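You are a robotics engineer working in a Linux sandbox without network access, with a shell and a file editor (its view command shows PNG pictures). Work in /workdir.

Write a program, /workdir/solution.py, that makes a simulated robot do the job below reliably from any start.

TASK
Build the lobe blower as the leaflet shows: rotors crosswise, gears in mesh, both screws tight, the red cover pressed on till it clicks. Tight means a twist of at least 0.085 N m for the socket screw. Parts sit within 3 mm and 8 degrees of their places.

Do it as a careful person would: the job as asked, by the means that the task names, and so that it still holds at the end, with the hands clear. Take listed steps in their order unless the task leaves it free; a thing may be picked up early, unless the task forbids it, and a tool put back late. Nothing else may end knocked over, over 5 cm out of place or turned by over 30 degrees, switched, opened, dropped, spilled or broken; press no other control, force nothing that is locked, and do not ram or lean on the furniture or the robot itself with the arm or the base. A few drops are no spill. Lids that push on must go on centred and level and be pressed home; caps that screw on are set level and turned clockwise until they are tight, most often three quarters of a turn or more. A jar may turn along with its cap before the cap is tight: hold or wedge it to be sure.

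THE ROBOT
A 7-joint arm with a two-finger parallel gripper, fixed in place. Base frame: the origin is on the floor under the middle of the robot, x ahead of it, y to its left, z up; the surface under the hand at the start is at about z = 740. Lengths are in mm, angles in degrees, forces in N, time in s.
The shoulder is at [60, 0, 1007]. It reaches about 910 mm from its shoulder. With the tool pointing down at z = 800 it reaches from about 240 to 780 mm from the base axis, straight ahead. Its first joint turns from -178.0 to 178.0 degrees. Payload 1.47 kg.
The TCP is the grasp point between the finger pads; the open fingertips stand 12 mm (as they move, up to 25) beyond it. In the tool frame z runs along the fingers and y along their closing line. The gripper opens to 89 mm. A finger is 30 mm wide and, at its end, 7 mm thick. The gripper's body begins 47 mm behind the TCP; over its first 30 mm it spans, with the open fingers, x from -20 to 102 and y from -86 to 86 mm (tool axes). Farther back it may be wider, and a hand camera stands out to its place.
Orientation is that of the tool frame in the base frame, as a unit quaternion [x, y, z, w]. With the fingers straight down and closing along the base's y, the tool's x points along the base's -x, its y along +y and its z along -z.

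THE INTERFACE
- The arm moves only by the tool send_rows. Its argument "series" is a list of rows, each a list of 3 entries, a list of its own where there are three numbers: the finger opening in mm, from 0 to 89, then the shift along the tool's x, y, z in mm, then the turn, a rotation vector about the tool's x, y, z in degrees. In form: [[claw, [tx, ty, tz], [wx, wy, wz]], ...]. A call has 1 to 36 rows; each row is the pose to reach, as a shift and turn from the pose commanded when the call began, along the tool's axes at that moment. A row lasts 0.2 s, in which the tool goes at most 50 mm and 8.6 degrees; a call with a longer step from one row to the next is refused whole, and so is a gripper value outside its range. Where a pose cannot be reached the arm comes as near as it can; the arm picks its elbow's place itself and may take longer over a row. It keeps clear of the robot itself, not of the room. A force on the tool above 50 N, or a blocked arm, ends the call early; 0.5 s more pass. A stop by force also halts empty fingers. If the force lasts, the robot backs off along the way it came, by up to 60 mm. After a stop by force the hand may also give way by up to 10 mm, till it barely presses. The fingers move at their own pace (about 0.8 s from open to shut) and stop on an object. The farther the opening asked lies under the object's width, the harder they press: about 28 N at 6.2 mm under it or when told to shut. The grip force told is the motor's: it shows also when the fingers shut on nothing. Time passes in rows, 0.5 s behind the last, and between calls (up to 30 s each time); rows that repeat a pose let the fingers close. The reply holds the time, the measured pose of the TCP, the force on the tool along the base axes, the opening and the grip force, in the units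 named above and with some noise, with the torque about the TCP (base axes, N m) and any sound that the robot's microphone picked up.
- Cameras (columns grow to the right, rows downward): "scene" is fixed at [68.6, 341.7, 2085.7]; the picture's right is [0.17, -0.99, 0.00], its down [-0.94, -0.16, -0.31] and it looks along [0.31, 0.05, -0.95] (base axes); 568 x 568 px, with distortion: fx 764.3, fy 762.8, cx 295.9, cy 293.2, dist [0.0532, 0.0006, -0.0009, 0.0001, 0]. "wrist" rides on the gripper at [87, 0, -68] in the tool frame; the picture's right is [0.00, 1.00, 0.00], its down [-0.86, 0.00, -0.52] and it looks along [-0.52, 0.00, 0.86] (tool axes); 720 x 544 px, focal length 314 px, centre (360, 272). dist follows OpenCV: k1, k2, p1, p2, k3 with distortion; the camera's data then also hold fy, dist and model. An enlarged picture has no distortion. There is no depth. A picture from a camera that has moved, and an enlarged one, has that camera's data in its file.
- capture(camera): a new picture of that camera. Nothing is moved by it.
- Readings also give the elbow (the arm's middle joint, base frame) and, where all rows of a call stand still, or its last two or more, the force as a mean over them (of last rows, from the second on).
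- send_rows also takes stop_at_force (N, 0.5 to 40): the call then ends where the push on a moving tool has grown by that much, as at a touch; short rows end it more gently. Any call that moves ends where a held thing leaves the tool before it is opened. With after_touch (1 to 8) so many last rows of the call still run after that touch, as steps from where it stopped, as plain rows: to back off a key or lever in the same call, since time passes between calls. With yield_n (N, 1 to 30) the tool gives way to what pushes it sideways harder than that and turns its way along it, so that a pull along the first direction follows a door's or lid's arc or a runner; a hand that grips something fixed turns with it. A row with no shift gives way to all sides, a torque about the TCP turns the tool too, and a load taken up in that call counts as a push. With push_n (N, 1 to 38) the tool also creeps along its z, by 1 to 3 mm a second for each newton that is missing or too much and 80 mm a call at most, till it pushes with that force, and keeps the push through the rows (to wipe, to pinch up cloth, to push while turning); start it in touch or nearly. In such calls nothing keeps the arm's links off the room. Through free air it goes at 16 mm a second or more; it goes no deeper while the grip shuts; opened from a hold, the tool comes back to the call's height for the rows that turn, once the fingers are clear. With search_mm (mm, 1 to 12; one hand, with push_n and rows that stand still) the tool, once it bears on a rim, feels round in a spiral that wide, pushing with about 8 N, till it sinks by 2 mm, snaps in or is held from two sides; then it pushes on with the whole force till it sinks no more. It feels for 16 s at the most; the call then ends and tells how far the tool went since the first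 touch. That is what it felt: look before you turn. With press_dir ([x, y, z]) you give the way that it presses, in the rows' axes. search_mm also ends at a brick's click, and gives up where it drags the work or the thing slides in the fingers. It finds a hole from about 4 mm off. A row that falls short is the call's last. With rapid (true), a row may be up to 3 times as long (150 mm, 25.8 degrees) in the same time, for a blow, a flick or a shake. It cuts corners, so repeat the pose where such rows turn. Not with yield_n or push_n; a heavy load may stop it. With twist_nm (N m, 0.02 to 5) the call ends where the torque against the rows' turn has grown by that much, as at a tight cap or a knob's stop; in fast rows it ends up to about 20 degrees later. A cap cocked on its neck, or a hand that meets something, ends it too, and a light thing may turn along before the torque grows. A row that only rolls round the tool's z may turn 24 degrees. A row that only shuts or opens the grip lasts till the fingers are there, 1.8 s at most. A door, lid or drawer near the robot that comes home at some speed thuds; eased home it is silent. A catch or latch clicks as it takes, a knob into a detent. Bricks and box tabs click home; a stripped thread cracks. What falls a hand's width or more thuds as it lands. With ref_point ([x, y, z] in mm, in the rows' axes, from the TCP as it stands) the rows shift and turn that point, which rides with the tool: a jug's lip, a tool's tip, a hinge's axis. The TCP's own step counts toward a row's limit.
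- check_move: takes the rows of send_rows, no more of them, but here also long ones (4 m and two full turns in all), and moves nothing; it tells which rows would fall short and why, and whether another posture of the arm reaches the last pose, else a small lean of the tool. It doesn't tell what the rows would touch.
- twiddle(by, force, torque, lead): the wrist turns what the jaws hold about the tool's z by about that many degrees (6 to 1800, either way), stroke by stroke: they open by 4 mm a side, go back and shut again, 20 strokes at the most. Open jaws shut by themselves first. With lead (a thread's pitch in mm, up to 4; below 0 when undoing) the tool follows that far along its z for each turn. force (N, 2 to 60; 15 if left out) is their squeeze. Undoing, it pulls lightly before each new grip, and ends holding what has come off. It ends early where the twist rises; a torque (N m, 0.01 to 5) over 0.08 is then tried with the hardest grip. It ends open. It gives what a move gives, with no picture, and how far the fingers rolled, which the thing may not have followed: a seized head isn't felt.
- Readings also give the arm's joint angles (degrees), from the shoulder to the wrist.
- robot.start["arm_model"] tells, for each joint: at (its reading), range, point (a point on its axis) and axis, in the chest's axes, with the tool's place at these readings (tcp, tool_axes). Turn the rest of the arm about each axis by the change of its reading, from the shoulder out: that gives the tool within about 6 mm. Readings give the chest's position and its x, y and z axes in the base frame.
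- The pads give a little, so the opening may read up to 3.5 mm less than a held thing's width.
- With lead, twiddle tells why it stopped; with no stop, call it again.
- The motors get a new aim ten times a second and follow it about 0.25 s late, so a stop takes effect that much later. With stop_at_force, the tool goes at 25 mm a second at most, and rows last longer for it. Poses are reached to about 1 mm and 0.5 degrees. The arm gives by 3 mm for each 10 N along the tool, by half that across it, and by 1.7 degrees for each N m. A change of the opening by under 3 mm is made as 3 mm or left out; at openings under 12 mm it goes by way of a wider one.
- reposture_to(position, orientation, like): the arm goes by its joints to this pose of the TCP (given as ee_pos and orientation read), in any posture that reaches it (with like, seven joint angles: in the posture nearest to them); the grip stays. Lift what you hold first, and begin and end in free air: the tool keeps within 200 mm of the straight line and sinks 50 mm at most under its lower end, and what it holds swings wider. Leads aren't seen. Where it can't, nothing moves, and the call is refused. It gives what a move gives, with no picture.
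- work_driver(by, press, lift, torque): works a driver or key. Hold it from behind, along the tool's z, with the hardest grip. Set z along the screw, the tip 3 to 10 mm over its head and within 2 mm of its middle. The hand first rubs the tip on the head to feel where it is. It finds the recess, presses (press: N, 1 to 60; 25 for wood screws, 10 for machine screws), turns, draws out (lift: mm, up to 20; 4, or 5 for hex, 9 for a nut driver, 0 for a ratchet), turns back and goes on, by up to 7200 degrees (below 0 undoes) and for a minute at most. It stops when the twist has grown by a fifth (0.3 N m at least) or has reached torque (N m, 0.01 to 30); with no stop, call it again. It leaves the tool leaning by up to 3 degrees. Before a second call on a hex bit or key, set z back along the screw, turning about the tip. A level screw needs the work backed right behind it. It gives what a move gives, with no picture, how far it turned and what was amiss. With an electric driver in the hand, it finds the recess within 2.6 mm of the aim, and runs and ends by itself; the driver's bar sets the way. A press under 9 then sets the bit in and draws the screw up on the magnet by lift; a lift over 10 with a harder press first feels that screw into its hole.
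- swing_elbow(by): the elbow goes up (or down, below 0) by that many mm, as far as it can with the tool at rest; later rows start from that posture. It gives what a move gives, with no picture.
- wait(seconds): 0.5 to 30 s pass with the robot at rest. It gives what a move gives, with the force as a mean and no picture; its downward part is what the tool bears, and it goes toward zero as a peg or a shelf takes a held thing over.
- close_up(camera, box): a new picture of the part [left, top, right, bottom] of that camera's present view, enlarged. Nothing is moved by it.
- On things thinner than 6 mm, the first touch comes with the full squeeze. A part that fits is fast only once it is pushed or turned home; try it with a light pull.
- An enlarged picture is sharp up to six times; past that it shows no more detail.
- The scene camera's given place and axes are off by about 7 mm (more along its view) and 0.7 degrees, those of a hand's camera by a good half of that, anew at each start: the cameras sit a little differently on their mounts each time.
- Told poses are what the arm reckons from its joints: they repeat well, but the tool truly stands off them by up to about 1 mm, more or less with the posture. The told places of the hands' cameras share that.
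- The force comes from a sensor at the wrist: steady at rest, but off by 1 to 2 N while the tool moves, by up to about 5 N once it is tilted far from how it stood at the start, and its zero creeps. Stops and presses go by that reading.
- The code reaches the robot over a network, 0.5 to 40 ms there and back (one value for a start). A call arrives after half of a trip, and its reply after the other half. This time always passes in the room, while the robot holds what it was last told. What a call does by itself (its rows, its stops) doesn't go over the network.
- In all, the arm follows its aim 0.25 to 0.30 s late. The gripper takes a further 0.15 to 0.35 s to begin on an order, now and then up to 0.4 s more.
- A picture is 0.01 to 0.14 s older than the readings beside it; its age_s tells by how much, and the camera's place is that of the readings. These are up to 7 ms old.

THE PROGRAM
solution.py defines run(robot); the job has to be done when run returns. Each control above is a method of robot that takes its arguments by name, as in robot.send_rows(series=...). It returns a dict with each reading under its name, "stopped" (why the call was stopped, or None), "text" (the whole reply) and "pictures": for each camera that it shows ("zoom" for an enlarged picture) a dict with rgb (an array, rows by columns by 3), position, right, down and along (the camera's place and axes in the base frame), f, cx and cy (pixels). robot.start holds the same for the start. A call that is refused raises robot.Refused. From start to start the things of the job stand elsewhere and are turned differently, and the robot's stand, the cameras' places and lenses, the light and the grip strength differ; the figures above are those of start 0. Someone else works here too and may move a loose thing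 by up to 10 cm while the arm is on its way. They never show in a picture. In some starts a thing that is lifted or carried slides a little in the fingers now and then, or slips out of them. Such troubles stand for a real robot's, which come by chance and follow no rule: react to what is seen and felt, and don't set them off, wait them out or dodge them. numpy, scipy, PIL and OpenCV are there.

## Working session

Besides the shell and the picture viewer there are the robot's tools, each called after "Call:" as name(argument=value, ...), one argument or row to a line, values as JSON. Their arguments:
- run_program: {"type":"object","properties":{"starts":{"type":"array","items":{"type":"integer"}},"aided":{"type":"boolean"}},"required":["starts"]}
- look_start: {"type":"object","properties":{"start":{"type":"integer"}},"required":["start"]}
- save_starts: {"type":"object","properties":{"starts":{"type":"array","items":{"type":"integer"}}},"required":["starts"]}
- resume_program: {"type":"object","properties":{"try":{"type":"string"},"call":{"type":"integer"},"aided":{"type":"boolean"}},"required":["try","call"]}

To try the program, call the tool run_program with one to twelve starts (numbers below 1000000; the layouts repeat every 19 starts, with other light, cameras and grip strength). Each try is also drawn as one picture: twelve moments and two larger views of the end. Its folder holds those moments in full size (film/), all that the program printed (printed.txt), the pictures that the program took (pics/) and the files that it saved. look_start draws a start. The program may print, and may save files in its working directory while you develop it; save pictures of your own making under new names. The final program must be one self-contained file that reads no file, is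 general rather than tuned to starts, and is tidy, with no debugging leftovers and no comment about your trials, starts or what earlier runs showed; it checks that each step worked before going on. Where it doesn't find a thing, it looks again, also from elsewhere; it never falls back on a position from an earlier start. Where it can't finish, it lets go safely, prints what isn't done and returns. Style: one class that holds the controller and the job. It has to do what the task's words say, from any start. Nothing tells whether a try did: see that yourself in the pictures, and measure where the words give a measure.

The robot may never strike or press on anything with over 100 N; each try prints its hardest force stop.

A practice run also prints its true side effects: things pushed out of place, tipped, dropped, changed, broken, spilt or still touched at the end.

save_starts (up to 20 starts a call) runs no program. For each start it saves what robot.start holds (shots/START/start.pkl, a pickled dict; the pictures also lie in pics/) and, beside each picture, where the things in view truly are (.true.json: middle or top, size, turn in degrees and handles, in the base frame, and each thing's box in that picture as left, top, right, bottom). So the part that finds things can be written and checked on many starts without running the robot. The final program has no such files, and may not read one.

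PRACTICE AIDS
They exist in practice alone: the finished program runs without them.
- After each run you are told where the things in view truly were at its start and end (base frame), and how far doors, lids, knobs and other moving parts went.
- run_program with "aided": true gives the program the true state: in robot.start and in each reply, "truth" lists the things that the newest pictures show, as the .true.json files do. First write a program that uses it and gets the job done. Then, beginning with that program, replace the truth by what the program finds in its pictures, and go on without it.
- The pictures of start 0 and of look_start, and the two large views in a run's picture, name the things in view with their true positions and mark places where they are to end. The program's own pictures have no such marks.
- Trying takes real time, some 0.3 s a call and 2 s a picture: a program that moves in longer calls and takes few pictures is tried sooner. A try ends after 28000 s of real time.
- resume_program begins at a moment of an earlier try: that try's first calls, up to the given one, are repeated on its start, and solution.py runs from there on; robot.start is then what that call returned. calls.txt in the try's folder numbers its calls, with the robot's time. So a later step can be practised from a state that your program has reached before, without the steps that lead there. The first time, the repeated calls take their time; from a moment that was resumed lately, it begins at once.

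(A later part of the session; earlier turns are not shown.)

```bash
cd /workdir && cat src/c_vision.py src/e_class.py
```

```text
# ----------------------------------------------------------------------------------- vision

LENS = SimpleNamespace(focal=313.5, centre=np.array([360.0, 272.0]), size=np.array([720.0, 544.0]))


def make_view(picture, tool, hidden=()):
    """A wrist picture with the tool's pose; hidden lists the posed solids that may stand in the way."""
    return SimpleNamespace(log=np.log(picture["rgb"].astype(np.float32) + 20), focal=picture["f"], tool=tool,
                           centre=np.array([picture["cx"], picture["cy"]]) - 0.5, hidden=list(hidden))


def project(view, camera, points):
    """Pixels of points for a camera at this pose in the points' own frame."""
    local = (points - camera[:3, 3]) @ camera[:3, :3]
    return local[..., :2] / np.maximum(local[..., 2:], 1e-3) * view.focal + view.centre


def sample(image, pixels):
    """The picture's values at a 2-d array of pixels; NaN outside it."""
    pixels = np.clip(pixels, -9, 9999).astype(np.float32)
    return cv2.remap(image, pixels, None, cv2.INTER_LINEAR, borderMode=cv2.BORDER_CONSTANT,
                     borderValue=(np.nan,) * 4)


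def wall_edges(side, eye):
    """Points, tangents and outward directions of a wall's silhouette as seen from eye."""
    points, normals, cut = side.points, side.normals, side.chamfer
    profile = [(cut, side.low), (0, side.low + cut), (0, side.high - cut), (cut, side.high)]
    faces = [(0, -1), (1, -1), (1, 0), (1, 1), (0, 1)]
    found = []
    for (inset, z), below, above in zip(profile, faces, faces[1:]):
        rim = points - inset * normals + z * UP
        first, second = (normals * out + UP * up for out, up in (below, above))
        keep = (((eye - rim) * first).sum(1) > 0) != (((eye - rim) * second).sum(1) > 0)
        found.append((rim[keep], np.cross(UP, normals[keep]), (first + second)[keep]))
    facing = ((eye - points) * normals).sum(1)
    heights = np.linspace(side.low + cut + 1, side.high - cut - 1, 2 + int((side.high - side.low) / 3))
    for index in np.nonzero(facing * np.roll(facing, 1) < 0)[0]:
        share = facing[index] / (facing[index] - facing[index - 1])
        point = points[index] + share * (points[index - 1] - points[index])
        normal = normals[index] + share * (normals[index - 1] - normals[index])
        found.append((point + heights[:, None] * UP, np.tile(UP, (len(heights), 1)),
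                      np.tile(normal, (len(heights), 1))))
    return [np.vstack(column) for column in zip(*found)]


def in_sight(points, eye, hidden, margin):
    """Which points have a free line to the eye past the posed solids."""
    free = np.ones(len(points), bool)
    ray = eye - points
    length = norm(ray, axis=1)[:, None]
    for pose, solids in hidden:
        box = moved(pose, corners(solids).reshape(-1, 3))
        middle, radius = box.mean(0), norm(box - box.mean(0), axis=1).max()
        closest = ((middle - points) * ray).sum(1)[:, None] / length
        near = free & (norm(points + ray * closest / length - middle, axis=1) < radius + margin)
        if near.any():
            steps = np.linspace(np.maximum(closest[near, 0] - radius, 0),
                                np.clip(closest[near, 0] + radius, 0, length[near, 0] - 25), 40).T
            line = points[near, None] + (ray / length)[near, None] * steps[..., None]
            free[near] = gap(moved(inv(pose), line), solids).min(1) > margin
    return free


def edges_of(kind, pose, camera, hidden=()):
    """The edges of a thing that a camera can see: points, outward normals and colours, in its own frame."""
    shape, eye = MODELS[kind], moved(inv(pose), camera[:3, 3])
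    found = [(*wall_edges(side, eye), side.colour) for side in shape.walls]
    found += [(line.points, np.cross(UP, line.normals), line.normals, line.colour)
              for line in shape.marks if eye[2] > line.points[0, 2] + 0.25 * norm(eye)]
    if not found:
        return SimpleNamespace(points=np.zeros((0, 3)), normals=np.zeros((0, 3)), colours=np.zeros((0, 3)))
    points, tangents, outward = (np.vstack([part[k] for part in found]) for k in range(3))
    colours = np.vstack([np.tile(part[3], (len(part[0]), 1)) for part in found])
    normals = unit(np.cross(tangents, eye - points))
    normals *= np.sign((normals * outward).sum(1))[:, None]
    keep = in_sight(points + 0.7 * normals, eye, [(np.eye(4), shape.solids)], -0.9)
    keep[keep] = in_sight(moved(pose, points[keep]), camera[:3, 3], hidden, 0.6)
    return SimpleNamespace(points=points[keep], normals=normals[keep], colours=colours[keep])


def contrast(step, colours):
    """How well steps in log colour, from outside to inside, suit the edges' colours."""
    return np.where(colours.any(-1), (step * colours).sum(-1), 2.5 * norm(step, axis=-1))


def match(view, eye, kind, pose, shifts, depth):
    """How well a thing suits the picture, about 1 at best, at each of some shifts from a pose."""
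    camera = view.tool @ eye
    edges = edges_of(kind, pose, camera, view.hidden)
    if len(edges.points) < 8:
        return np.full(len(shifts), np.nan)
    every = slice(None, None, 1 + len(edges.points) // 90)
    inside, outside = (
        sample(view.log, project(view, camera, moved(pose, (edges.points + way * edges.normals)[every])
                                 + shifts[:, None])) for way in (-depth, depth))
    score = np.clip(contrast(inside - outside, edges.colours[every]), -0.5, 1)
    seen = np.isfinite(score).sum(1)
    return np.where(seen > 0.6 * score.shape[1], np.nansum(score, 1) / np.maximum(seen, 1), np.nan)


def trace(view, eye, kind, pose, reach):
    """Finds each edge of a thing in the picture, up to reach mm from where the pose puts it."""
    camera = view.tool @ eye
    edges = edges_of(kind, pose, camera, view.hidden)
    if len(edges.points) < 8:
        return None
    local = inv(pose) @ camera
    start = project(view, local, edges.points)
    across = np.cross(edges.normals, unit(local[:3, 3] - edges.points))
    along = unit(project(view, local, edges.points + 0.05 * across) - start)
    normal = np.c_[along[:, 1], -along[:, 0]]
    scale = ((project(view, local, edges.points + 0.05 * edges.normals) - start) * normal).sum(1) / 0.05
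    normal, scale = normal * np.sign(scale)[:, None], np.maximum(abs(scale), 1e-3)
    span = np.ceil(min(reach * np.median(scale), 60)) + 4
    steps = np.arange(-span, span + 0.1, 0.5)
    line = start[:, None] + steps[:, None] * normal[:, None]
    profile = sum(sample(view.log, line + side * along[:, None]) for side in (-1, 0, 1)) / 3
    slope = contrast(-9 * gaussian_filter1d(profile, 2.4, axis=1, order=1, mode="nearest"), edges.colours[:, None])
    seen = np.isfinite(slope).all(1)
    if seen.sum() < 8:
        return None
    slope = np.nan_to_num(slope)
    peak = (slope[:, 1:-1] >= slope[:, :-2]) & (slope[:, 1:-1] >= slope[:, 2:])
    merit = peak * np.sqrt(np.maximum(slope[:, 1:-1], 0)) * np.exp(-(steps[1:-1] / span) ** 2)
    best, rows = merit.argmax(1) + 1, np.arange(len(start))
    before, top, after = (slope[rows, best + k] for k in (-1, 0, 1))
    offset = steps[best] + 0.25 * (before - after) / np.minimum(before - 2 * top + after, -1e-6)
    weight = np.clip(top * 2.5, 0, 1) * (merit.max(1) > 0)
    return SimpleNamespace(view=view, points=edges.points[seen], pixels=(start + offset[:, None] * normal)[seen],
                           normals=(normal / scale[:, None])[seen], weights=weight[seen])


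def misses(traced, eye, pose):
    """How far, in mm, the traced edges lie from where a pose puts them."""
    pixels = project(traced.view, inv(pose) @ traced.view.tool @ eye, traced.points)
    return ((pixels - traced.pixels) * traced.normals).sum(1)


def soften(residuals, scale):
    """Residuals whose squares sum to a loss that gives little weight to those beyond scale."""
    return np.sign(residuals) * np.sqrt(np.log1p((residuals / scale) ** 2))


def fit(views, eye, kind, pose, spread, reaches=(3, 1.5, 0.7), pivot=np.eye(4)):
    """Fits a thing's pose to its edges, and tells the share of them that agree.

    spread tells how far it may well lie from the given pose, as shifts and turns in the frame pivot of
    the thing."""
    spread, change, traces = np.array(spread, float), np.zeros(6), []

    def posed(change):
        return pose @ pivot @ frame(*(change * spread).reshape(2, 3)) @ inv(pivot)

    for reach in reaches:
        traces = [t for t in (trace(view, eye, kind, posed(change), reach) for view in views) if t]
        if not traces:
            return pose, 0.0
        change = least_squares(lambda c: np.concatenate(
            [c] + [t.weights * soften(misses(t, eye, posed(c)), 0.3 * reach) for t in traces]), change,
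            max_nfev=12).x
    agree = [(abs(misses(t, eye, posed(change))) < 0.4) & (t.weights > 0.4) for t in traces]
    return posed(change), np.concatenate(agree).mean()


def fit_eye(views, eye, pose):
    """Fits the camera's mount and the base's pose together to views of the base from several sides."""
    spread, change = np.array([5, 5, 5, 0.5, 0.5, 0.5, 20, 20, 5, 0.1, 0.1, 5]), np.zeros(12)
    poses = [fit([view], eye, "base", pose, (8, 8, 4, 0.5, 0.5, 3), (8, 5, 3, 1.5, 0.7))[0] for view in views]
    traces = [t for t in (trace(view, eye, "base", own, 0.7) for view, own in zip(views, poses)) if t]

    def posed(change):
        mount, place = (change * spread).reshape(2, 2, 3)
        return eye @ frame(*mount), pose @ frame(*place)

    for scale in (5, 1, 0.4):
        change = least_squares(lambda c: np.concatenate(
            [c] + [t.weights * soften(misses(t, *posed(c)), scale) for t in traces]), change, max_nfev=20).x
    errors = np.concatenate([abs(misses(t, *posed(change))) for t in traces] or [[np.inf]])
    return (*posed(change), np.median(errors))


# ------------------------------------------------------------------------------------ the job


class Trouble(RuntimeError):
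    """A step didn't work."""


class BlowerBuilder:
    """Drives the robot and builds the blower."""

    def __init__(self, robot):
        self.robot = robot
        self.eye = EYE
        self.eye_offsets = []
        self.table = 740.0
        self.things = []
        self.base = None
        self.held = self.grip = None
        self.opening = 89.0
        self.sounds = ""
        self.read(robot.start)
        self.aim = self.tool

    # ---------------------------------------------------------------------------- moving

    def read(self, reply):
        self.reply = reply
        self.tool = frame(reply["ee_pos"], Rotation.from_quat(reply["orientation"]).as_rotvec(degrees=True))
        self.wrench = np.r_[reply["wrist_force"], 1000 * np.array(reply["wrist_torque"])]

    def send(self, poses, **options):
        """Runs through tool poses, one a row; tells whether the robot stopped before their end."""
        for first in range(0, len(poses), 36):
            part = poses[first:first + 36]
            steps = [inv(self.aim) @ pose for pose in part]
            rows = [[float(self.opening), step[:3, 3].tolist(), turn_of(step).tolist()] for step in steps]
            self.read(self.robot.send_rows(series=rows, **options))
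            stopped = bool(self.reply["stopped"])
            self.aim = self.tool if stopped or {"push_n", "yield_n"} & set(options) else part[-1]
            if stopped:
                return True
        return False

    def straight(self, goal, step=30.0, **options):
        distance, angle = apart(self.aim, goal)
        count = int(max(distance / step, angle / 8)) + 1
        return self.send([between(self.aim, goal, k / count) for k in range(1, count + 1)] + [goal], **options)

    def settle(self, goal, tolerance=0.45):
        """Corrects what is left between the told pose and the goal."""
        for _ in range(4):
            distance, angle = apart(self.tool, goal)
            if distance < tolerance and angle < 0.6 * tolerance:
                break
            self.aim = self.tool
            self.straight(goal)

    def press(self, goal, force, tare, step=2.0):
        """Pushes straight down to goal, or till the push reaches force; tells how far short it stopped.

        The arm gives sideways and tips under load, so each step aims off by what it is about to give."""
        give, stuck = compliance(goal), 0.0
        point = moved(goal, self.grip[:3, 3] if self.held else (0, 0, 24))
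        push = np.r_[UP, np.cross(point - goal[:3, 3], UP)]
        slack = offset_of(self.tool, self.aim) - give @ (self.wrench - tare)
        for _ in range(70):
            borne, height = self.wrench - tare, self.tool[2, 3]
            if height - goal[2, 3] < 0.3 or borne[2] > force or norm(borne[:3]) > 46:
                break
            slack += 0.6 * (offset_of(self.tool, self.aim) - give @ borne - slack)
            slack[2] = height - self.aim[2, 3] - (give @ push)[2] * borne[2]
            stride = step * (1 + 0.6 * (stuck > 0.8)) if stuck > 0.3 else min(step, height - goal[2, 3] + 0.2)
            target = shifted(goal, (height - (1 - stuck) * stride - goal[2, 3]) * UP)
            wanted = min(borne[2] + stuck * stride / give[2, 2], force + 1.5) * push
            command = with_offset(target, -give @ wanted - slack)
            if self.send([between(self.aim, command, 0.5), command, command]):
                break
            stuck = np.clip(1 - (height - self.tool[2, 3]) / stride, 0, 1)
            self.note(goal, tare)
        return self.tool[2, 3] - goal[2, 3]

    def note(self, goal, tare):
        pass

    def ease(self, tare):
        """Takes the load off the tool where it stands."""
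        self.straight(with_offset(self.aim, compliance(self.tool) @ (self.wrench - tare) * 0.5), 8)
        self.straight(self.tool, 8)

    def set_opening(self, opening):
        self.opening = float(np.clip(opening, 0, 89))
        self.send([self.aim] * 2)

    def repose(self, goal):
        """Goes to a pose by the joints, and so into the posture that the plans count on."""
        self.read(self.robot.reposture_to(position=goal[:3, 3].tolist(), like=posture(goal).joints.tolist(),
                                          orientation=Rotation.from_matrix(goal[:3, :3]).as_quat().tolist()))
        self.aim = goal

    def travel(self, goal):
        """Goes to a pose in free air, round all that is known."""
        route = self.route(self.tool, goal, self.load())
        if route is None:
            raise Trouble("there is no free way")
        if self.send(route) or apart(self.tool, goal)[0] > 15:
            raise Trouble("the arm was stopped on its way")
        if abs(self.reply["joint angles"][2]) > 10:
            self.read(self.robot.swing_elbow(by=80))
        self.settle(goal, 1.5)

    # -------------------------------------------------------------------------- planning

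    def load(self):
        return self.held and (self.held.kind, self.grip)

    def cloud(self, without=()):
        """Points on all that stands on the bench."""
        return np.vstack([np.zeros((1, 3))] + [moved(thing.pose, MODELS[thing.kind].points) for thing in self.things
                                               if thing is not self.held and not any(thing is t for t in without)])

    def lowest(self, tool, opening, load=None):
        """Height over the bench of the lowest point of the hand and its load."""
        points = moved(tool, corners(hand(round(opening))).reshape(-1, 3))
        if load:
            points = np.vstack([points, moved(tool @ load[1], MODELS[load[0]].points)])
        return points[:, 2].min() - self.table

    def room(self, tool, opening, cloud, load=None):
        """Least distance of the arm, the hand and its load from the cloud; negative out of reach."""
        arm = posture(tool)
        if arm is None:
            return -99.0
        least, local = 30.0, moved(inv(tool), cloud)
        near = local[(abs(local - (20, 0, -135)) < (120, 120, 195)).all(1)]
        if len(near):
            least = min(least, gap(near, hand(round(opening))).min())
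        if load:
            local, shape = moved(inv(load[1]), local), MODELS[load[0]]
            near = local[norm(local, axis=1) < shape.size + 30]
            if len(near):
                least = min(least, gap(near, shape.solids).min())
        tall = cloud[cloud[:, 2] > min(arm.wrist[2], arm.elbow[2]) - 110]
        if len(tall):
            link = np.linspace(arm.elbow, arm.wrist, 10)
            least = min(least, norm(tall[:, None] - link, axis=2).min() - 80)
        return least

    def route(self, start, goal, load=None):
        """Rows that lead from start to goal: straight on if that is free, else higher up and nearer in."""
        cloud, opening = self.cloud(), max(self.opening, self.reply["opening"])
        first, last = polar(start), polar(goal)
        ends = [self.room(pose, opening, cloud, load) for pose in (start, goal)]
        needed = min(14, min(ends) - 1) if min(ends) > -90 else 5
        floor = min(self.lowest(start, opening, load), self.lowest(goal, opening, load), CRUISE) - 8
        for radius, rise in sorted(product((900, 620, 540, 460, 380), (0, 30, 70, 120, 200)),
                                   key=lambda way: way[1] + 0.3 * (900 - way[0])):
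            for keep in (1, 0):
                stations = [first, last]
                for index, end in ((1, first), (-1, last)):
                    if rise or radius < 900:
                        over = end * (1, 1, 1, 1, keep, keep)
                        over[1:3] = min(end[1], radius), max(first[2], last[2]) + rise
                        stations.insert(index, over)
                rows = self.rows_through(stations)
                checks = [between(a, b, share) for a, b in zip(rows, rows[1:]) for share in (0.5, 1)]
                if all(map(posture, checks[3:])) and all(
                        self.lowest(pose, opening, load) > floor and self.room(pose, opening, cloud, load) > needed
                        for pose in checks[3::5] + checks[3:]):
                    return rows[1:]
        return None

    @staticmethod
    def rows_through(stations):
        rows = [from_polar(*stations[0])]
        for start, end in zip(stations, stations[1:]):
            fine = [from_polar(*values) for values in np.linspace(start, end, 9)]
            count = int(8 * max(max(d / 40, a / 8) for d, a in map(apart, fine, fine[1:]))) + 1
            rows += [from_polar(*values) for values in np.linspace(start, end, count + 1)[1:]] + fine[-1:]
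        return rows

    # --------------------------------------------------------------------------- looking

    def blockers(self, tool, without=()):
        """The posed solids that can stand between the camera and a thing."""
        if self.held:
            self.held.pose = tool @ self.grip
        fingers = hand(round(min(self.reply["opening"] + 1, 89)))[:10]
        return [(tool, fingers)] + [(thing.pose, MODELS[thing.kind].solids) for thing in self.things
                                    if not any(thing is t for t in without)]

    def picture(self, points=None, without=()):
        """A wrist picture, enlarged to take in these points if any are given."""
        if points is None:
            picture = self.robot.capture(camera="wrist")["pictures"]["wrist"]
        else:
            pixels = project(LENS, self.tool @ self.eye, points)
            low, high = np.clip(pixels.min(0), 0, LENS.size), np.clip(pixels.max(0), 0, LENS.size)
            half = LENS.size * np.clip(((high - low) / LENS.size).max(), 1 / 6, 1) / 2
            middle = np.clip((low + high) / 2, half, LENS.size - half)
            box = np.r_[middle - half, middle + half].round().astype(int).tolist()
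            picture = self.robot.close_up(camera="wrist", box=box)["pictures"]["zoom"]
        axes = Rotation.from_matrix(np.c_[picture["right"], picture["down"], picture["along"]])
        told = frame(picture["position"], axes.as_rotvec(degrees=True)) @ inv(EYE)
        self.eye_offsets.append(self.tool[:3, 3] - told[:3, 3])
        tool = shifted(told, np.median(self.eye_offsets, axis=0))
        return make_view(picture, tool, self.blockers(tool, without))

    def close_up(self, thing, margin=8.0):
        pose = self.tool @ self.grip if thing is self.held else thing.pose
        box = moved(pose, corners(MODELS[thing.kind].solids).reshape(-1, 3))
        return self.picture(np.vstack([box + margin * heading(a) for a in range(0, 360, 45)]), [thing])

    def calibrate(self):
        """Finds how the camera truly sits on the hand from views of the base with the hand turned and leaned."""
        middle, cloud, views = moved(self.base.pose, (0, 0, 25)), self.cloud(), []
        azimuth = polar(self.base.pose)[0]
        for spin, lean, height, back in ((-150, 0, 130, 0), (-75, 0, 130, 0), (0, 0, 130, 0), (75, 0, 130, 0),
                                         (150, 0, 130, 0), (90, 0, 200, 90), (90, -25, 130, 40), (90, 20, 130, -40),
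                                         (-90, 0, 120, 70), (-90, 20, 130, -40)):
            for inward, rise in product((0, 40, 80, 120), (0, 30)):
                place = middle + (height + rise) * UP - inward * heading(azimuth) - back * heading(azimuth + spin)
                tool = flat(*place, azimuth + spin) @ FINGERS_DOWN @ frame(turn=(0, lean, 0))
                if self.room(tool, 89, cloud) > 15 and self.route(self.tool, tool) is not None:
                    self.travel(tool)
                    views.append(self.close_up(self.base))
                    break
        eye, pose, error = fit_eye(views, self.eye, self.base.pose)
        if len(views) < 5 or error > 0.3:
            raise Trouble("the camera couldn't be calibrated")
        self.eye, self.table = eye, pose[2, 3]
        self.base.pose = flat(*pose[:3, 3], yaw_of(pose))
        return error
```

```bash
cd /workdir && cat dev/dbg.py dev/xlib.py dev/x1.py dev/x2.py dev/x3.py dev/x4.py dev/off.py dev/mont.py dev/t5.py; ls runs
```

```text
# ---- development only
import pickle, time, re
np.set_printoptions(precision=2,suppress=True,linewidth=200)
NAMES={'blower base plate':'base','rotor casing':'casing','head plate':'head plate','sealed bearing':'bearing','dowel pin':'dowel','lobe rotor':'rotor','timing gear':'gear','socket screw':'screw','gear cover':'cover','hex key':'key'}
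def xyz(T): return np.r_[T[:3,3],yaw_of(T),tilt_of(T)]
def mk(kind,pose): return SimpleNamespace(kind=kind,pose=pose,seat=None)
class Dev(BlowerBuilder):
    def say(s,tag,ref=None):
        r=s.reply; txt=re.split(r'(?m)^t: ',r['text'])[0].strip().replace('\n',' ')[:260]; snd=[l for l in r['text'].split('\n') if re.search('sound|click|heard|micro',l)]
        T=s.tool if ref is None else inv(s.base.pose)@s.tool@ref
        print(tag,'t',r['t'],xyz(T),'F',r['wrist_force'],'M',r['wrist_torque'],'op',r['opening'],r['gripper_force'],'|',r['stopped'] or '',txt if txt!=r['stopped'] else '',*snd)
    def from_truth(s,L):
        s.things=[mk(NAMES[t['name']],flat(t['centre'][0],t['centre'][1],t['foot_top_z'][0],t['yaw'])) for t in L if t['name'] in NAMES and t['name']!='hex key']
        s.base=s.of('base')[0]
        d=s.of('dowel'); c=s.of('screw'); mid=lambda x:(x[0].pose[:3,3]+x[1].pose[:3,3])/2*[1,1,0]+[0,0,740]; y=yaw_of(d[0].pose)
        R=flat(*mid(c),y)@flat(35)
        s.things+=[mk('dowel rack',flat(*mid(d),y)@flat(-70)),mk('screw rack',R),mk('key',R@flat(50,0,5,90))]
    def of(s,k): return [t for t in s.things if t.kind==k]
    def dump(s,fn='state.pkl'):
        pickle.dump({k:v for k,v in s.__dict__.items() if k not in('robot','reply')},open(fn,'wb'))
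    def restore(s,fn):
        s.__dict__.update(pickle.load(open(fn,'rb'))); s.read(s.robot.start)
    def truth(s,kinds):
        L=s.robot.capture(camera='wrist').get('truth',[])
        for t in L:
            if NAMES.get(t['name']) in kinds:
                p=moved(inv(s.base.pose),t['centre'])
                if norm(p[:2])<110: print('   truth',t['name'],p,wrap(t['yaw']-yaw_of(s.base.pose)),t['tilt'],np.array(t['foot_top_z'])-740)
def grip_of(z_low,width,phi=0):
    return inv(flat(0,0,z_low+fingertip(width),phi)@FINGERS_DOWN)
class X(Dev):
    def plan(s,t,z_low,width,seat,phis,turns):
        cloud=s.cloud([t]); best=None
        for phi in phis:
            g=grip_of(z_low,width,phi); pick=t.pose@inv(g); r1=min(s.room(shifted(pick,h*UP),min(89,width+16),cloud) for h in(0,40,105))
            for k in turns:
                place=s.base.pose@seat@flat(yaw=k)@inv(g); r2=s.room(shifted(place,10*UP),width+6,cloud)
                c=min(r1,6)+min(r2,6)-abs(polar(pick)[3])/200-abs(polar(place)[3])/200
                if best is None or c>best[0]: best=(c,g,seat@flat(yaw=k),r1,r2)
        print(t.kind,'plan',best[3:]); return best[1:3]
    def take(s,t,z_low,width,seat,phis,turns,squeeze=99):
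        g,seat=s.plan(t,z_low,width,seat,phis,turns)
        s.opening=min(89,width+16); s.travel(shifted(t.pose@inv(g),(CRUISE-z_low)*UP)); v=s.close_up(t)
        if t.kind in('dowel','screw'): P,q=fit([v],s.eye,t.kind,t.pose,(3,3,.5,.3,.3,.01))
        else: P,q=fit([v],s.eye,t.kind,t.pose,(3,3,.3,.02,.02,3 if MODELS[t.kind].period else .01))
        print(' seen',xyz(P)-xyz(t.pose),q); t.pose=flat(*P[:3,3],yaw_of(P)); pick=t.pose@inv(g)
        s.straight(shifted(pick,(MODELS[t.kind].height-z_low+6)*UP)); s.settle(s.aim); s.straight(pick,8)
        s.set_opening(max(0,width-squeeze)); s.say(' grip'); s.held=t; s.grip=inv(s.tool)@t.pose; s.grip[1,3]=0
        s.straight(shifted(s.aim,30*UP),8); s.straight(shifted(s.aim,(CRUISE-30)*UP)); s.say(' lifted'); s.inhand()
        return seat
    def inhand(s):
        v=s.close_up(s.held); P,q=fit([v],s.eye,s.held.kind,v.tool@s.grip,(1,1,1,.5,.5,1),pivot=inv(s.grip)@flat(0,0,15))
        G=inv(v.tool)@P; print(' inhand',G[:3,3]-s.grip[:3,3],turn_of(G@inv(s.grip)),round(q,2)); return G
    def over(s,seat,z):
        hover=s.base.pose@seat@inv(s.grip); hover=shifted(hover,(max(CRUISE,z+10)-seat[2,3])*UP); s.travel(hover)
        if s.held.kind in('casing','head plate','cover'): s.travel(hover@flat(-30,110*np.sign((inv(hover)@np.r_[SHOULDER,1])[1])))
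        v=s.close_up(s.base); P,q=fit([v],s.eye,'base',s.base.pose,(3,3,.3,.02,.02,2)); print(' base',xyz(P)-xyz(s.base.pose),round(q,2)); s.base.pose=flat(*P[:3,3],yaw_of(P))
        s.travel(hover); s.inhand()
    def at(s,seat,z,dx=0,dy=0): return s.base.pose@shifted(seat,(dx,dy,z-seat[2,3]))@inv(s.grip)
    def down(s,seat,z,force=5,step=2,dx=0,dy=0,tag=' down'):
        r=s.straight(s.at(seat,z,dx,dy),step,stop_at_force=force); s.say(tag,s.grip); return r
    def drop(s,width,seat,up=60):
        s.set_opening(width+8); s.held.pose=s.base.pose@seat; s.held=None; s.straight(shifted(s.aim,up*UP),20)
    def note(s,goal,tare):
        e=offset_of(s.tool,goal); w=s.wrench-tare; s.curve.append('%.1f:%.0f(%.1f,%.1f,%.1f)'%(e[2],w[2],norm(e[:2]),np.degrees(norm(e[3:])),norm(w[:2]))+('!'+re.sub(r'\s+',' ',s.reply['text'])[-60:] if re.search('sound|click|heard|micro',s.reply['text']) else ''))
    def push(s,goal,force,tare=None,ref=None,step=2):
        s.curve=[]; s.tare=s.wrench.copy() if tare is None else tare; z=s.press(goal,force,s.tare,step); print('  ',*s.curve); s.say(' pressed',s.grip if s.held else flat(0,0,fingertip(s.reply['opening']))); return z
    def insert(s,seat,entry,to,force):
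        s.straight(s.at(seat,entry+3)); s.settle(s.aim); s.send([s.aim]*2); s.say(' pre',s.grip); z=s.push(s.at(seat,to),force); s.ease(s.tare); s.say(' eased',s.grip); return z
    def tips(s,top,to,force,opening=0):
        P=s.aim.copy(); P[2,3]=s.table+top+3+fingertip(opening); s.straight(shifted(P,10*UP)); s.set_opening(opening); s.straight(P); s.settle(P); s.send([s.aim]*2)
        s.push(shifted(P,(to-top-3)*UP),force); s.ease(s.tare); s.say(' eased',flat(0,0,fingertip(opening))); s.straight(shifted(s.aim,(s.table+CRUISE+35-s.aim[2,3])*UP))
    def mark(s,n): s.dump(f'state{n}.pkl'); print('STATE',n,'t',s.reply['t'])
def run(robot):
    s=X(robot); s.from_truth(robot.start['truth']); s.repose(from_polar(polar(s.base.pose)[0],400,1000,0))
    print('cal',s.calibrate(),s.eye[:3,3]-EYE[:3,3],turn_of(s.eye@inv(EYE)),xyz(s.base.pose)); s.mark(0)
    for b,(x,y) in zip(sorted(s.of('bearing'),key=lambda t:polar(t.pose)[1]),AXES):
        seat=s.take(b,7,22,flat(x,y,10),range(0,360,30),range(0,360,30)); s.over(seat,25)
        z=s.insert(seat,25,19,25); s.drop(22,seat,10); s.tips(19+z+15,20,35); s.truth(['bearing'])
    s.mark(1)
    for b,(x,y) in zip(s.of('dowel'),DOWEL_HOLES):
        seat=s.take(b,42,8,flat(x,y,10),range(0,360,30),range(0,360,30)); s.over(seat,25)
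        z=s.insert(seat,25,0,25); s.inhand(); s.drop(8,seat,35); s.tips(z+72+2,70,35); s.truth(['dowel'])
    s.mark(2)
    seat=s.take(s.of('casing')[0],12,58,flat(0,0,25),(0,180),(0,180)); s.over(seat,85)
    s.insert(seat,83,70,10); s.down(seat,29,step=4); s.insert(seat,25,15,20); s.drop(58,seat,80); s.truth(['casing']); s.mark(3)
    for b,(x,y),a in zip(s.of('rotor'),AXES,(0,90)):
        seat=s.take(b,60,10,flat(x,y,14.5,a),range(0,360,30),(0,180)); s.over(seat,85)
        s.down(seat,55,step=4); s.down(seat,30,step=3); s.insert(seat,25,5,15); s.drop(10,seat,60); s.truth(['rotor'])
    s.mark(4)
def run(robot):
    s=X(robot); s.from_truth(robot.start['truth']); s.repose(from_polar(0,400,1000,0)); log=[]
    for az,r,spin in((-5,330,0),(-12,430,60),(-18,560,0),(-18,690,90)):
        s.opening=0; P=from_polar(az,r,740+25+5,spin); s.travel(shifted(P,110*UP)); s.straight(P); s.settle(P); s.send([s.aim]*4); f0=s.force.copy(); m0=np.array(s.reply['wrist_torque']); e0=s.tool[:3,3]-s.aim[:3,3]; A=s.aim.copy()
        u,v=heading(az),heading(az+90); print('r',r,s.reply['joint angles'],e0)
        for a,b,c in[(0,0,4),(0,0,6),(0,0,8),(0,0,10),(0,0,12),(-2,0,12),(-4,0,12),(-4,2,12),(-4,-2,12),(-4,0,12),(-5,0,15),(-5,0,15),(-2,0,9),(0,0,0)]:
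            T=shifted(A,a*u+b*v-c*UP); s.send([T]*3); Q=np.c_[u,v,UP]
            log.append((r,A,T,s.tool,s.force-f0,np.array(s.reply['wrist_torque'])-m0,s.reply['joint angles'],e0))
            if r in(430,690): print((a,b,c),'d',(s.tool[:3,3]-T[:3,3])@Q,turn_of(s.tool@inv(T))@Q,'F',(s.force-f0)@Q,(np.array(s.reply['wrist_torque'])-m0)@Q,s.reply['stopped'] or '')
        s.straight(shifted(P,110*UP))
    pickle.dump(log,open('c.pkl','wb'))
def run(robot):
    s=X(robot); s.restore('/workdir/runs/010_start5/state4.pkl')
    seat=s.take(s.of('head plate')[0],2,58,flat(0,0,62),(0,180),(0,180),58); s.over(seat,106)
    s.insert(seat,104,96,10); s.down(seat,89,step=3); s.insert(seat,85,55,14); s.drop(58,seat,80); s.truth(['head plate']); s.mark(5)
    b=s.of('screw')[0]; x,y=SCREW_HOLES[0]
    seat=s.take(b,55.8,10,flat(x,y,17),range(0,360,30),range(0,360,30),10); s.over(seat,106)
    s.down(seat,78,step=4); s.insert(seat,72,66,6); s.down(seat,30,step=4); s.insert(seat,26,12,6); s.truth(['screw']); s.mark(6)
def run(robot):
    s=X(robot); s.restore('/workdir/runs/015_start5/state11.pkl'); x,y=SCREW_HOLES[0]
    s.grip=s.inhand(); seat=flat(x,y,78,40); sc=mk('screw',s.base.pose@flat(x,y,17))
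    s.travel(s.at(seat,110)); s.straight(s.at(seat,84)); s.settle(s.aim)
    for dx,dy in((0,0),(.6,0),(-.6,0),(0,.8),(0,-.8),(1.4,0),(-1.2,0),(0,1.5),(0,-1.3),(2,0)):
        seat=flat(x+dx,y+dy,78,40); s.straight(s.at(seat,81)); s.settle(s.aim,.3); s.send([s.aim]*2); s.curve=[]; tare=s.wrench.copy(); p0=(inv(s.base.pose)@s.tool@s.grip)[:2,3]-(x,y)
        z=s.press(s.at(seat,72),4,tare,1.5); out=['%.1f'%(z+72)]
        for j in range(8):
            C=s.tool@s.grip; C=flat(*C[:3,3]); s.send([C@flat(yaw=-5)@inv(C)@s.aim]+[C@flat(yaw=-10)@inv(C)@s.aim]*3); T=inv(s.base.pose)@s.tool@s.grip
            out.append('%.1f/%.0f/%.2f'%(T[2,3],s.wrench[2]-tare[2],s.wrench[5]/1000))
            if s.wrench[5]>120: break
        print((dx,dy),p0,*out,T[:2,3]-(x,y)); C=s.tool@s.grip; C=flat(*C[:3,3]); s.straight(C@flat(yaw=4)@inv(C)@s.aim); s.straight(shifted(s.aim,12*UP),4)
    s.truth(['screw','key'])
"""offline helpers"""
import sys,glob,json,time,pickle,os
for _f in ('a_geom','b_models','c_vision','d_search'):
    if os.path.exists(f'/workdir/src/{_f}.py'): exec(compile(open(f'/workdir/src/{_f}.py').read(),_f,'exec'))
np.set_printoptions(precision=2,suppress=True,linewidth=200)
NAMES={'blower base plate':'base','rotor casing':'casing','head plate':'head plate','sealed bearing':'bearing','dowel pin':'dowel','lobe rotor':'rotor','timing gear':'gear','socket screw':'screw','gear cover':'cover'}
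def truth_things(L):
    return [(NAMES[t['name']],flat(t['centre'][0],t['centre'][1],t['foot_top_z'][0],t['yaw'])) for t in L if t['name'] in NAMES]
def pic_tool(d,off=0):
    C=np.eye(4); u,_,vt=np.linalg.svd(np.array([d['right'],d['down'],d['along']]).T); C[:3,:3]=u@vt; C[:3,3]=np.array(d['position'])-off
    return C@inv(EYE)
def load(f,off=0,opening=89):
    d=json.load(open(f[:-4]+'.json')); d['rgb']=cv2.imread(f)[...,::-1]; T=pic_tool(d,off)
    return make_view(d,T,[(T,hand(opening)[:10])])
def rgb_of(v): return np.clip(np.exp(v.log)-20,0,255).astype(np.uint8)
def draw(v,eye,kind,pose,im=None,crop=0,reach=.7):
    im=rgb_of(v).copy() if im is None else im; t=trace(v,eye,kind,pose,reach)
    if t:
        uv=project(v,inv(pose)@v.tool@eye,t.points); ok=(abs(misses(t,eye,pose))<.4)&(t.weights>.4)
        for p,o in zip(uv,ok): cv2.circle(im,tuple(np.round(p*16).astype(int)),24,(0,255,0) if o else (255,0,255),-1,cv2.LINE_AA,4)
    if crop:
        uv=project(v,inv(pose)@v.tool@eye,corners(MODELS[kind].solids).reshape(-1,3)); c=(uv.min(0)+uv.max(0))/2; h=min(np.ptp(uv,axis=0).max()*.55+4,400)
        k=crop/(2*h); im=cv2.warpAffine(im,np.array([[k,0,crop/2-k*c[0]],[0,k,crop/2-k*c[1]]]),(crop,crop),flags=cv2.INTER_AREA)
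    return im
def sheet(ims,cols,fn='/workdir/pics/m.png'):
    h=max(i.shape[0] for i in ims);w=max(i.shape[1] for i in ims); W=np.zeros((h*((len(ims)+cols-1)//cols),w*cols,3),np.uint8)
    for j,i in enumerate(ims): W[j//cols*h:j//cols*h+i.shape[0],j%cols*w:j%cols*w+i.shape[1]]=i
    cv2.imwrite(fn,W[...,::-1])
def label(im,t): return cv2.putText(im,t,(3,13),0,.45,(255,255,0),1,cv2.LINE_AA)
def xyz(T): return np.r_[T[:3,3],yaw_of(T),tilt_of(T)]
def layout(i):
    T={}
    for f in glob.glob(f'/workdir/shots/{i}/pics/*.true.json'):
        d=json.load(open(f)); d=d if isinstance(d,list) else d['things']
        for t in d: T[(t['name'],tuple(t['centre']))]=t
    return truth_things(T.values())
import sys
from PIL import Image
out=sys.argv[1]; cols=int(sys.argv[2]); scale=float(sys.argv[3]); fs=sys.argv[4:]
ims=[Image.open(f).convert('RGB') for f in fs]
ims=[i.resize((int(i.width*scale),int(i.height*scale)),Image.LANCZOS) for i in ims]
w=max(i.width for i in ims);h=max(i.height for i in ims)
W=Image.new('RGB',(w*cols,h*((len(ims)+cols-1)//cols)))
for j,i in enumerate(ims): W.paste(i,((j%cols)*w,(j//cols)*h))
W.save(out)
exec(open('dev/off.py').read())
from types import SimpleNamespace
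S=pickle.load(open('runs/014_start5/state9.pkl','rb')); eye=S['eye']; off=-np.median(S['eye_offsets'],axis=0)
K=[t for t in S['things'] if t.kind=='key'][0].pose; print(xyz(K))
W=[load(f,off) for f in sorted(glob.glob('runs/014_start5/pics/*zoom.png'))]
def plane(v,T,ex,ey,xr,yr,res,grid=5):
    x=np.arange(xr[0],xr[1],res);y=np.arange(yr[1],yr[0],-res); X,Y=np.meshgrid(x,y)
    P=moved(T,X[...,None]*np.array(ex)+Y[...,None]*np.array(ey))
    im=np.nan_to_num(sample(rgb_of(v).astype(np.float32),project(v,v.tool@eye,P))).clip(0,255).astype(np.uint8).copy(); ov=im.copy()
    for g in np.arange(np.ceil(xr[0]/grid)*grid,xr[1],grid):
        i=int(round((g-xr[0])/res)); cv2.line(ov,(i,0),(i,9999),(0,255,0),1); g%10==0 and cv2.putText(im,f'{g:g}',(i,10),0,.35,(0,255,255))
    for g in np.arange(np.ceil(yr[0]/grid)*grid,yr[1],grid):
        i=int(round((yr[1]-g)/res)); cv2.line(ov,(0,i),(9999,i),(0,255,0),1); g%10==0 and cv2.putText(im,f'{g:g}',(0,i),0,.35,(0,255,255))
    return cv2.addWeighted(im,.8,ov,.2,0)
if __name__=='__main__':
    ims=[cv2.resize(rgb_of(v),(480,363)) for v in W[:3]]
    ims+=[plane(W[0],K,(0,1,0),(0,0,1),(-48,48),(55,127),.2),plane(W[2],K,(1,0,0),(0,0,1),(-48,48),(55,127),.2),plane(W[4],K@flat(0,0,110),(0,1,0),(1,0,0),(-48,48),(-36,36),.2)]
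    sheet(ims,3); print([moved(inv(K),(v.tool@eye)[:3,3]) for v in W])
002_start5
003_start5
004_start5
005_start5
006_start5
007_start0
007_start20
007_start21
007_start22
007_start23
007_start24
007_start25
007_start26
007_start27
007_start28
007_start29
007_start30
008_start5
009_start5
010_start5
011_start5
012_start5
013_start5
014_start5
015_start5
016_start5
017_start5
```

View /workdir/start0/pics/000_scene.png

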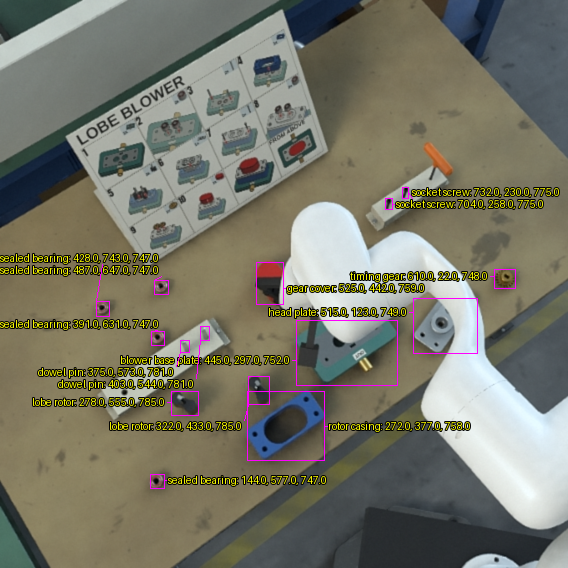

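```bash
cd /workdir && ls -la pics | head -50; ls runs/002_start5/pics runs/003_start5/pics | head -60; tail -5 runs/015_start5/calls.txt; cat runs/015_start5/printed.txt | tail -20 | cut -c1-300
```

```text
total 14748
drwxr-xr-x 2 agent agent    4096 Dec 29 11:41 .
drwxr-xr-x 8 agent agent    4096 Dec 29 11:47 ..
-rw-r--r-- 1 agent agent 3351034 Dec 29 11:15 leaf.png
-rw-r--r-- 1 agent agent  534768 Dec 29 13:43 m.png
-rw-r--r-- 1 agent agent  831660 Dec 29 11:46 m1.png
-rw-r--r-- 1 agent agent 1821669 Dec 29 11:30 m2.png
-rw-r--r-- 1 agent agent 2697792 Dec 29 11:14 scenes_0.png
-rw-r--r-- 1 agent agent 2672093 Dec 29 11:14 scenes_12.png
-rw-r--r-- 1 agent agent  438164 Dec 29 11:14 scenes_18.png
-rw-r--r-- 1 agent agent 2729430 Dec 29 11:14 scenes_6.png
runs/002_start5/pics:
000_scene.json
000_scene.png
000_wrist.json
000_wrist.png
001_zoom.json
001_zoom.png
002_zoom.json
002_zoom.png
003_zoom.json
003_zoom.png
004_zoom.json
004_zoom.png
005_zoom.json
005_zoom.png
006_zoom.json
006_zoom.png
007_zoom.json
007_zoom.png

runs/003_start5/pics:
000_scene.json
000_scene.png
000_wrist.json
000_wrist.png
004_zoom.json
004_zoom.png
007_zoom.json
007_zoom.png
011_zoom.json
011_zoom.png
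014_zoom.json
014_zoom.png
019_zoom.json
019_zoom.png
021_zoom.json
021_zoom.png
026_zoom.json
026_zoom.png
029_zoom.json
029_zoom.png
034_zoom.json
034_zoom.png
036_zoom.json
036_zoom.png
041_zoom.json
041_zoom.png
043_zoom.json
043_zoom.png
048_zoom.json
048_zoom.png
050_zoom.json
050_zoom.png
055_zoom.json
055_zoom.png
057_zoom.json
057_zoom.png
061_zoom.json
061_zoom.png
064_zoom.json
697 936.0 s send_rows
698 992.9 s work_driver
699 992.9 s capture
700 1054.5 s work_driver
701 1054.5 s capture
key plan (30.0, 30.0)
 seen [-0.22 -0.05 -0.88 -0.09  0.  ] 0.896551724137931
 grip t 922.9 [706.6  113.1  866.5   44.92 179.74] F [-0.3, 0.2, 0.2] M [0.02, -0.09, 0.01] op 14.1 27.9 |  
 lifted t 925.9 [706.2  113.   971.5   44.92 179.89] F [-0.5, -0.2, -1.3] M [0.04, -0.06, 0.01] op 14.1 27.8 |  
 inhand [-0.46  0.46  0.2 ] [-0.32 -0.17  0.23] 0.89
 base [-0.01  0.08 -0.15  0.06  0.01] 0.92
 inhand [-0.42  0.45 -0.08] [-0.29 -0.26  0.23] 0.9
STATE 11 t 931.0
pre t 936.0 [52.1  14.35 91.03 -0.05  0.39] F [-0.5, 0.6, -1.4] M [-0.08, -0.08, 0.01] op 14.1 28.2 |  
wd t 992.9 [54.14 17.52 82.55 68.9   1.05] F [-2.5, -0.8, 4.4] M [-0.06, 0.01, 0.01] op 14.1 27.8 | the bit has found no recess 
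: 2, the hardest at 54 N turned: 0.0 stopped: the bit has found no recess
   truth socket screw [-52.57 -14.6   47.01] 140.72868870805507 0 [17. 78.]
   truth socket screw [53.71 15.46 53.01] -145.27131129194495 0 [22. 83.]
   truth hex key [ 54.16  16.36 140.01] 68.72868870805505 1 [ 83. 198.]
wd t 1054.5 [  51.     14.68   83.55 -132.39    1.05] F [-0.4, 0.1, -1.2] M [-0.02, -0.05, 0.0] op 14.1 28.0 |  
: 2, the hardest at 54 N turned: 101.0
   truth socket screw [-52.57 -14.6   47.01] 140.72868870805507 0 [17. 78.]
   truth socket screw [53.71 15.46 53.01] 77.72868870805507 0 [22. 83.]
   truth hex key [ 52.82  15.9  142.01] -132.27131129194495 1 [ 85. 199.]
STATE 12 t 1054.5
```

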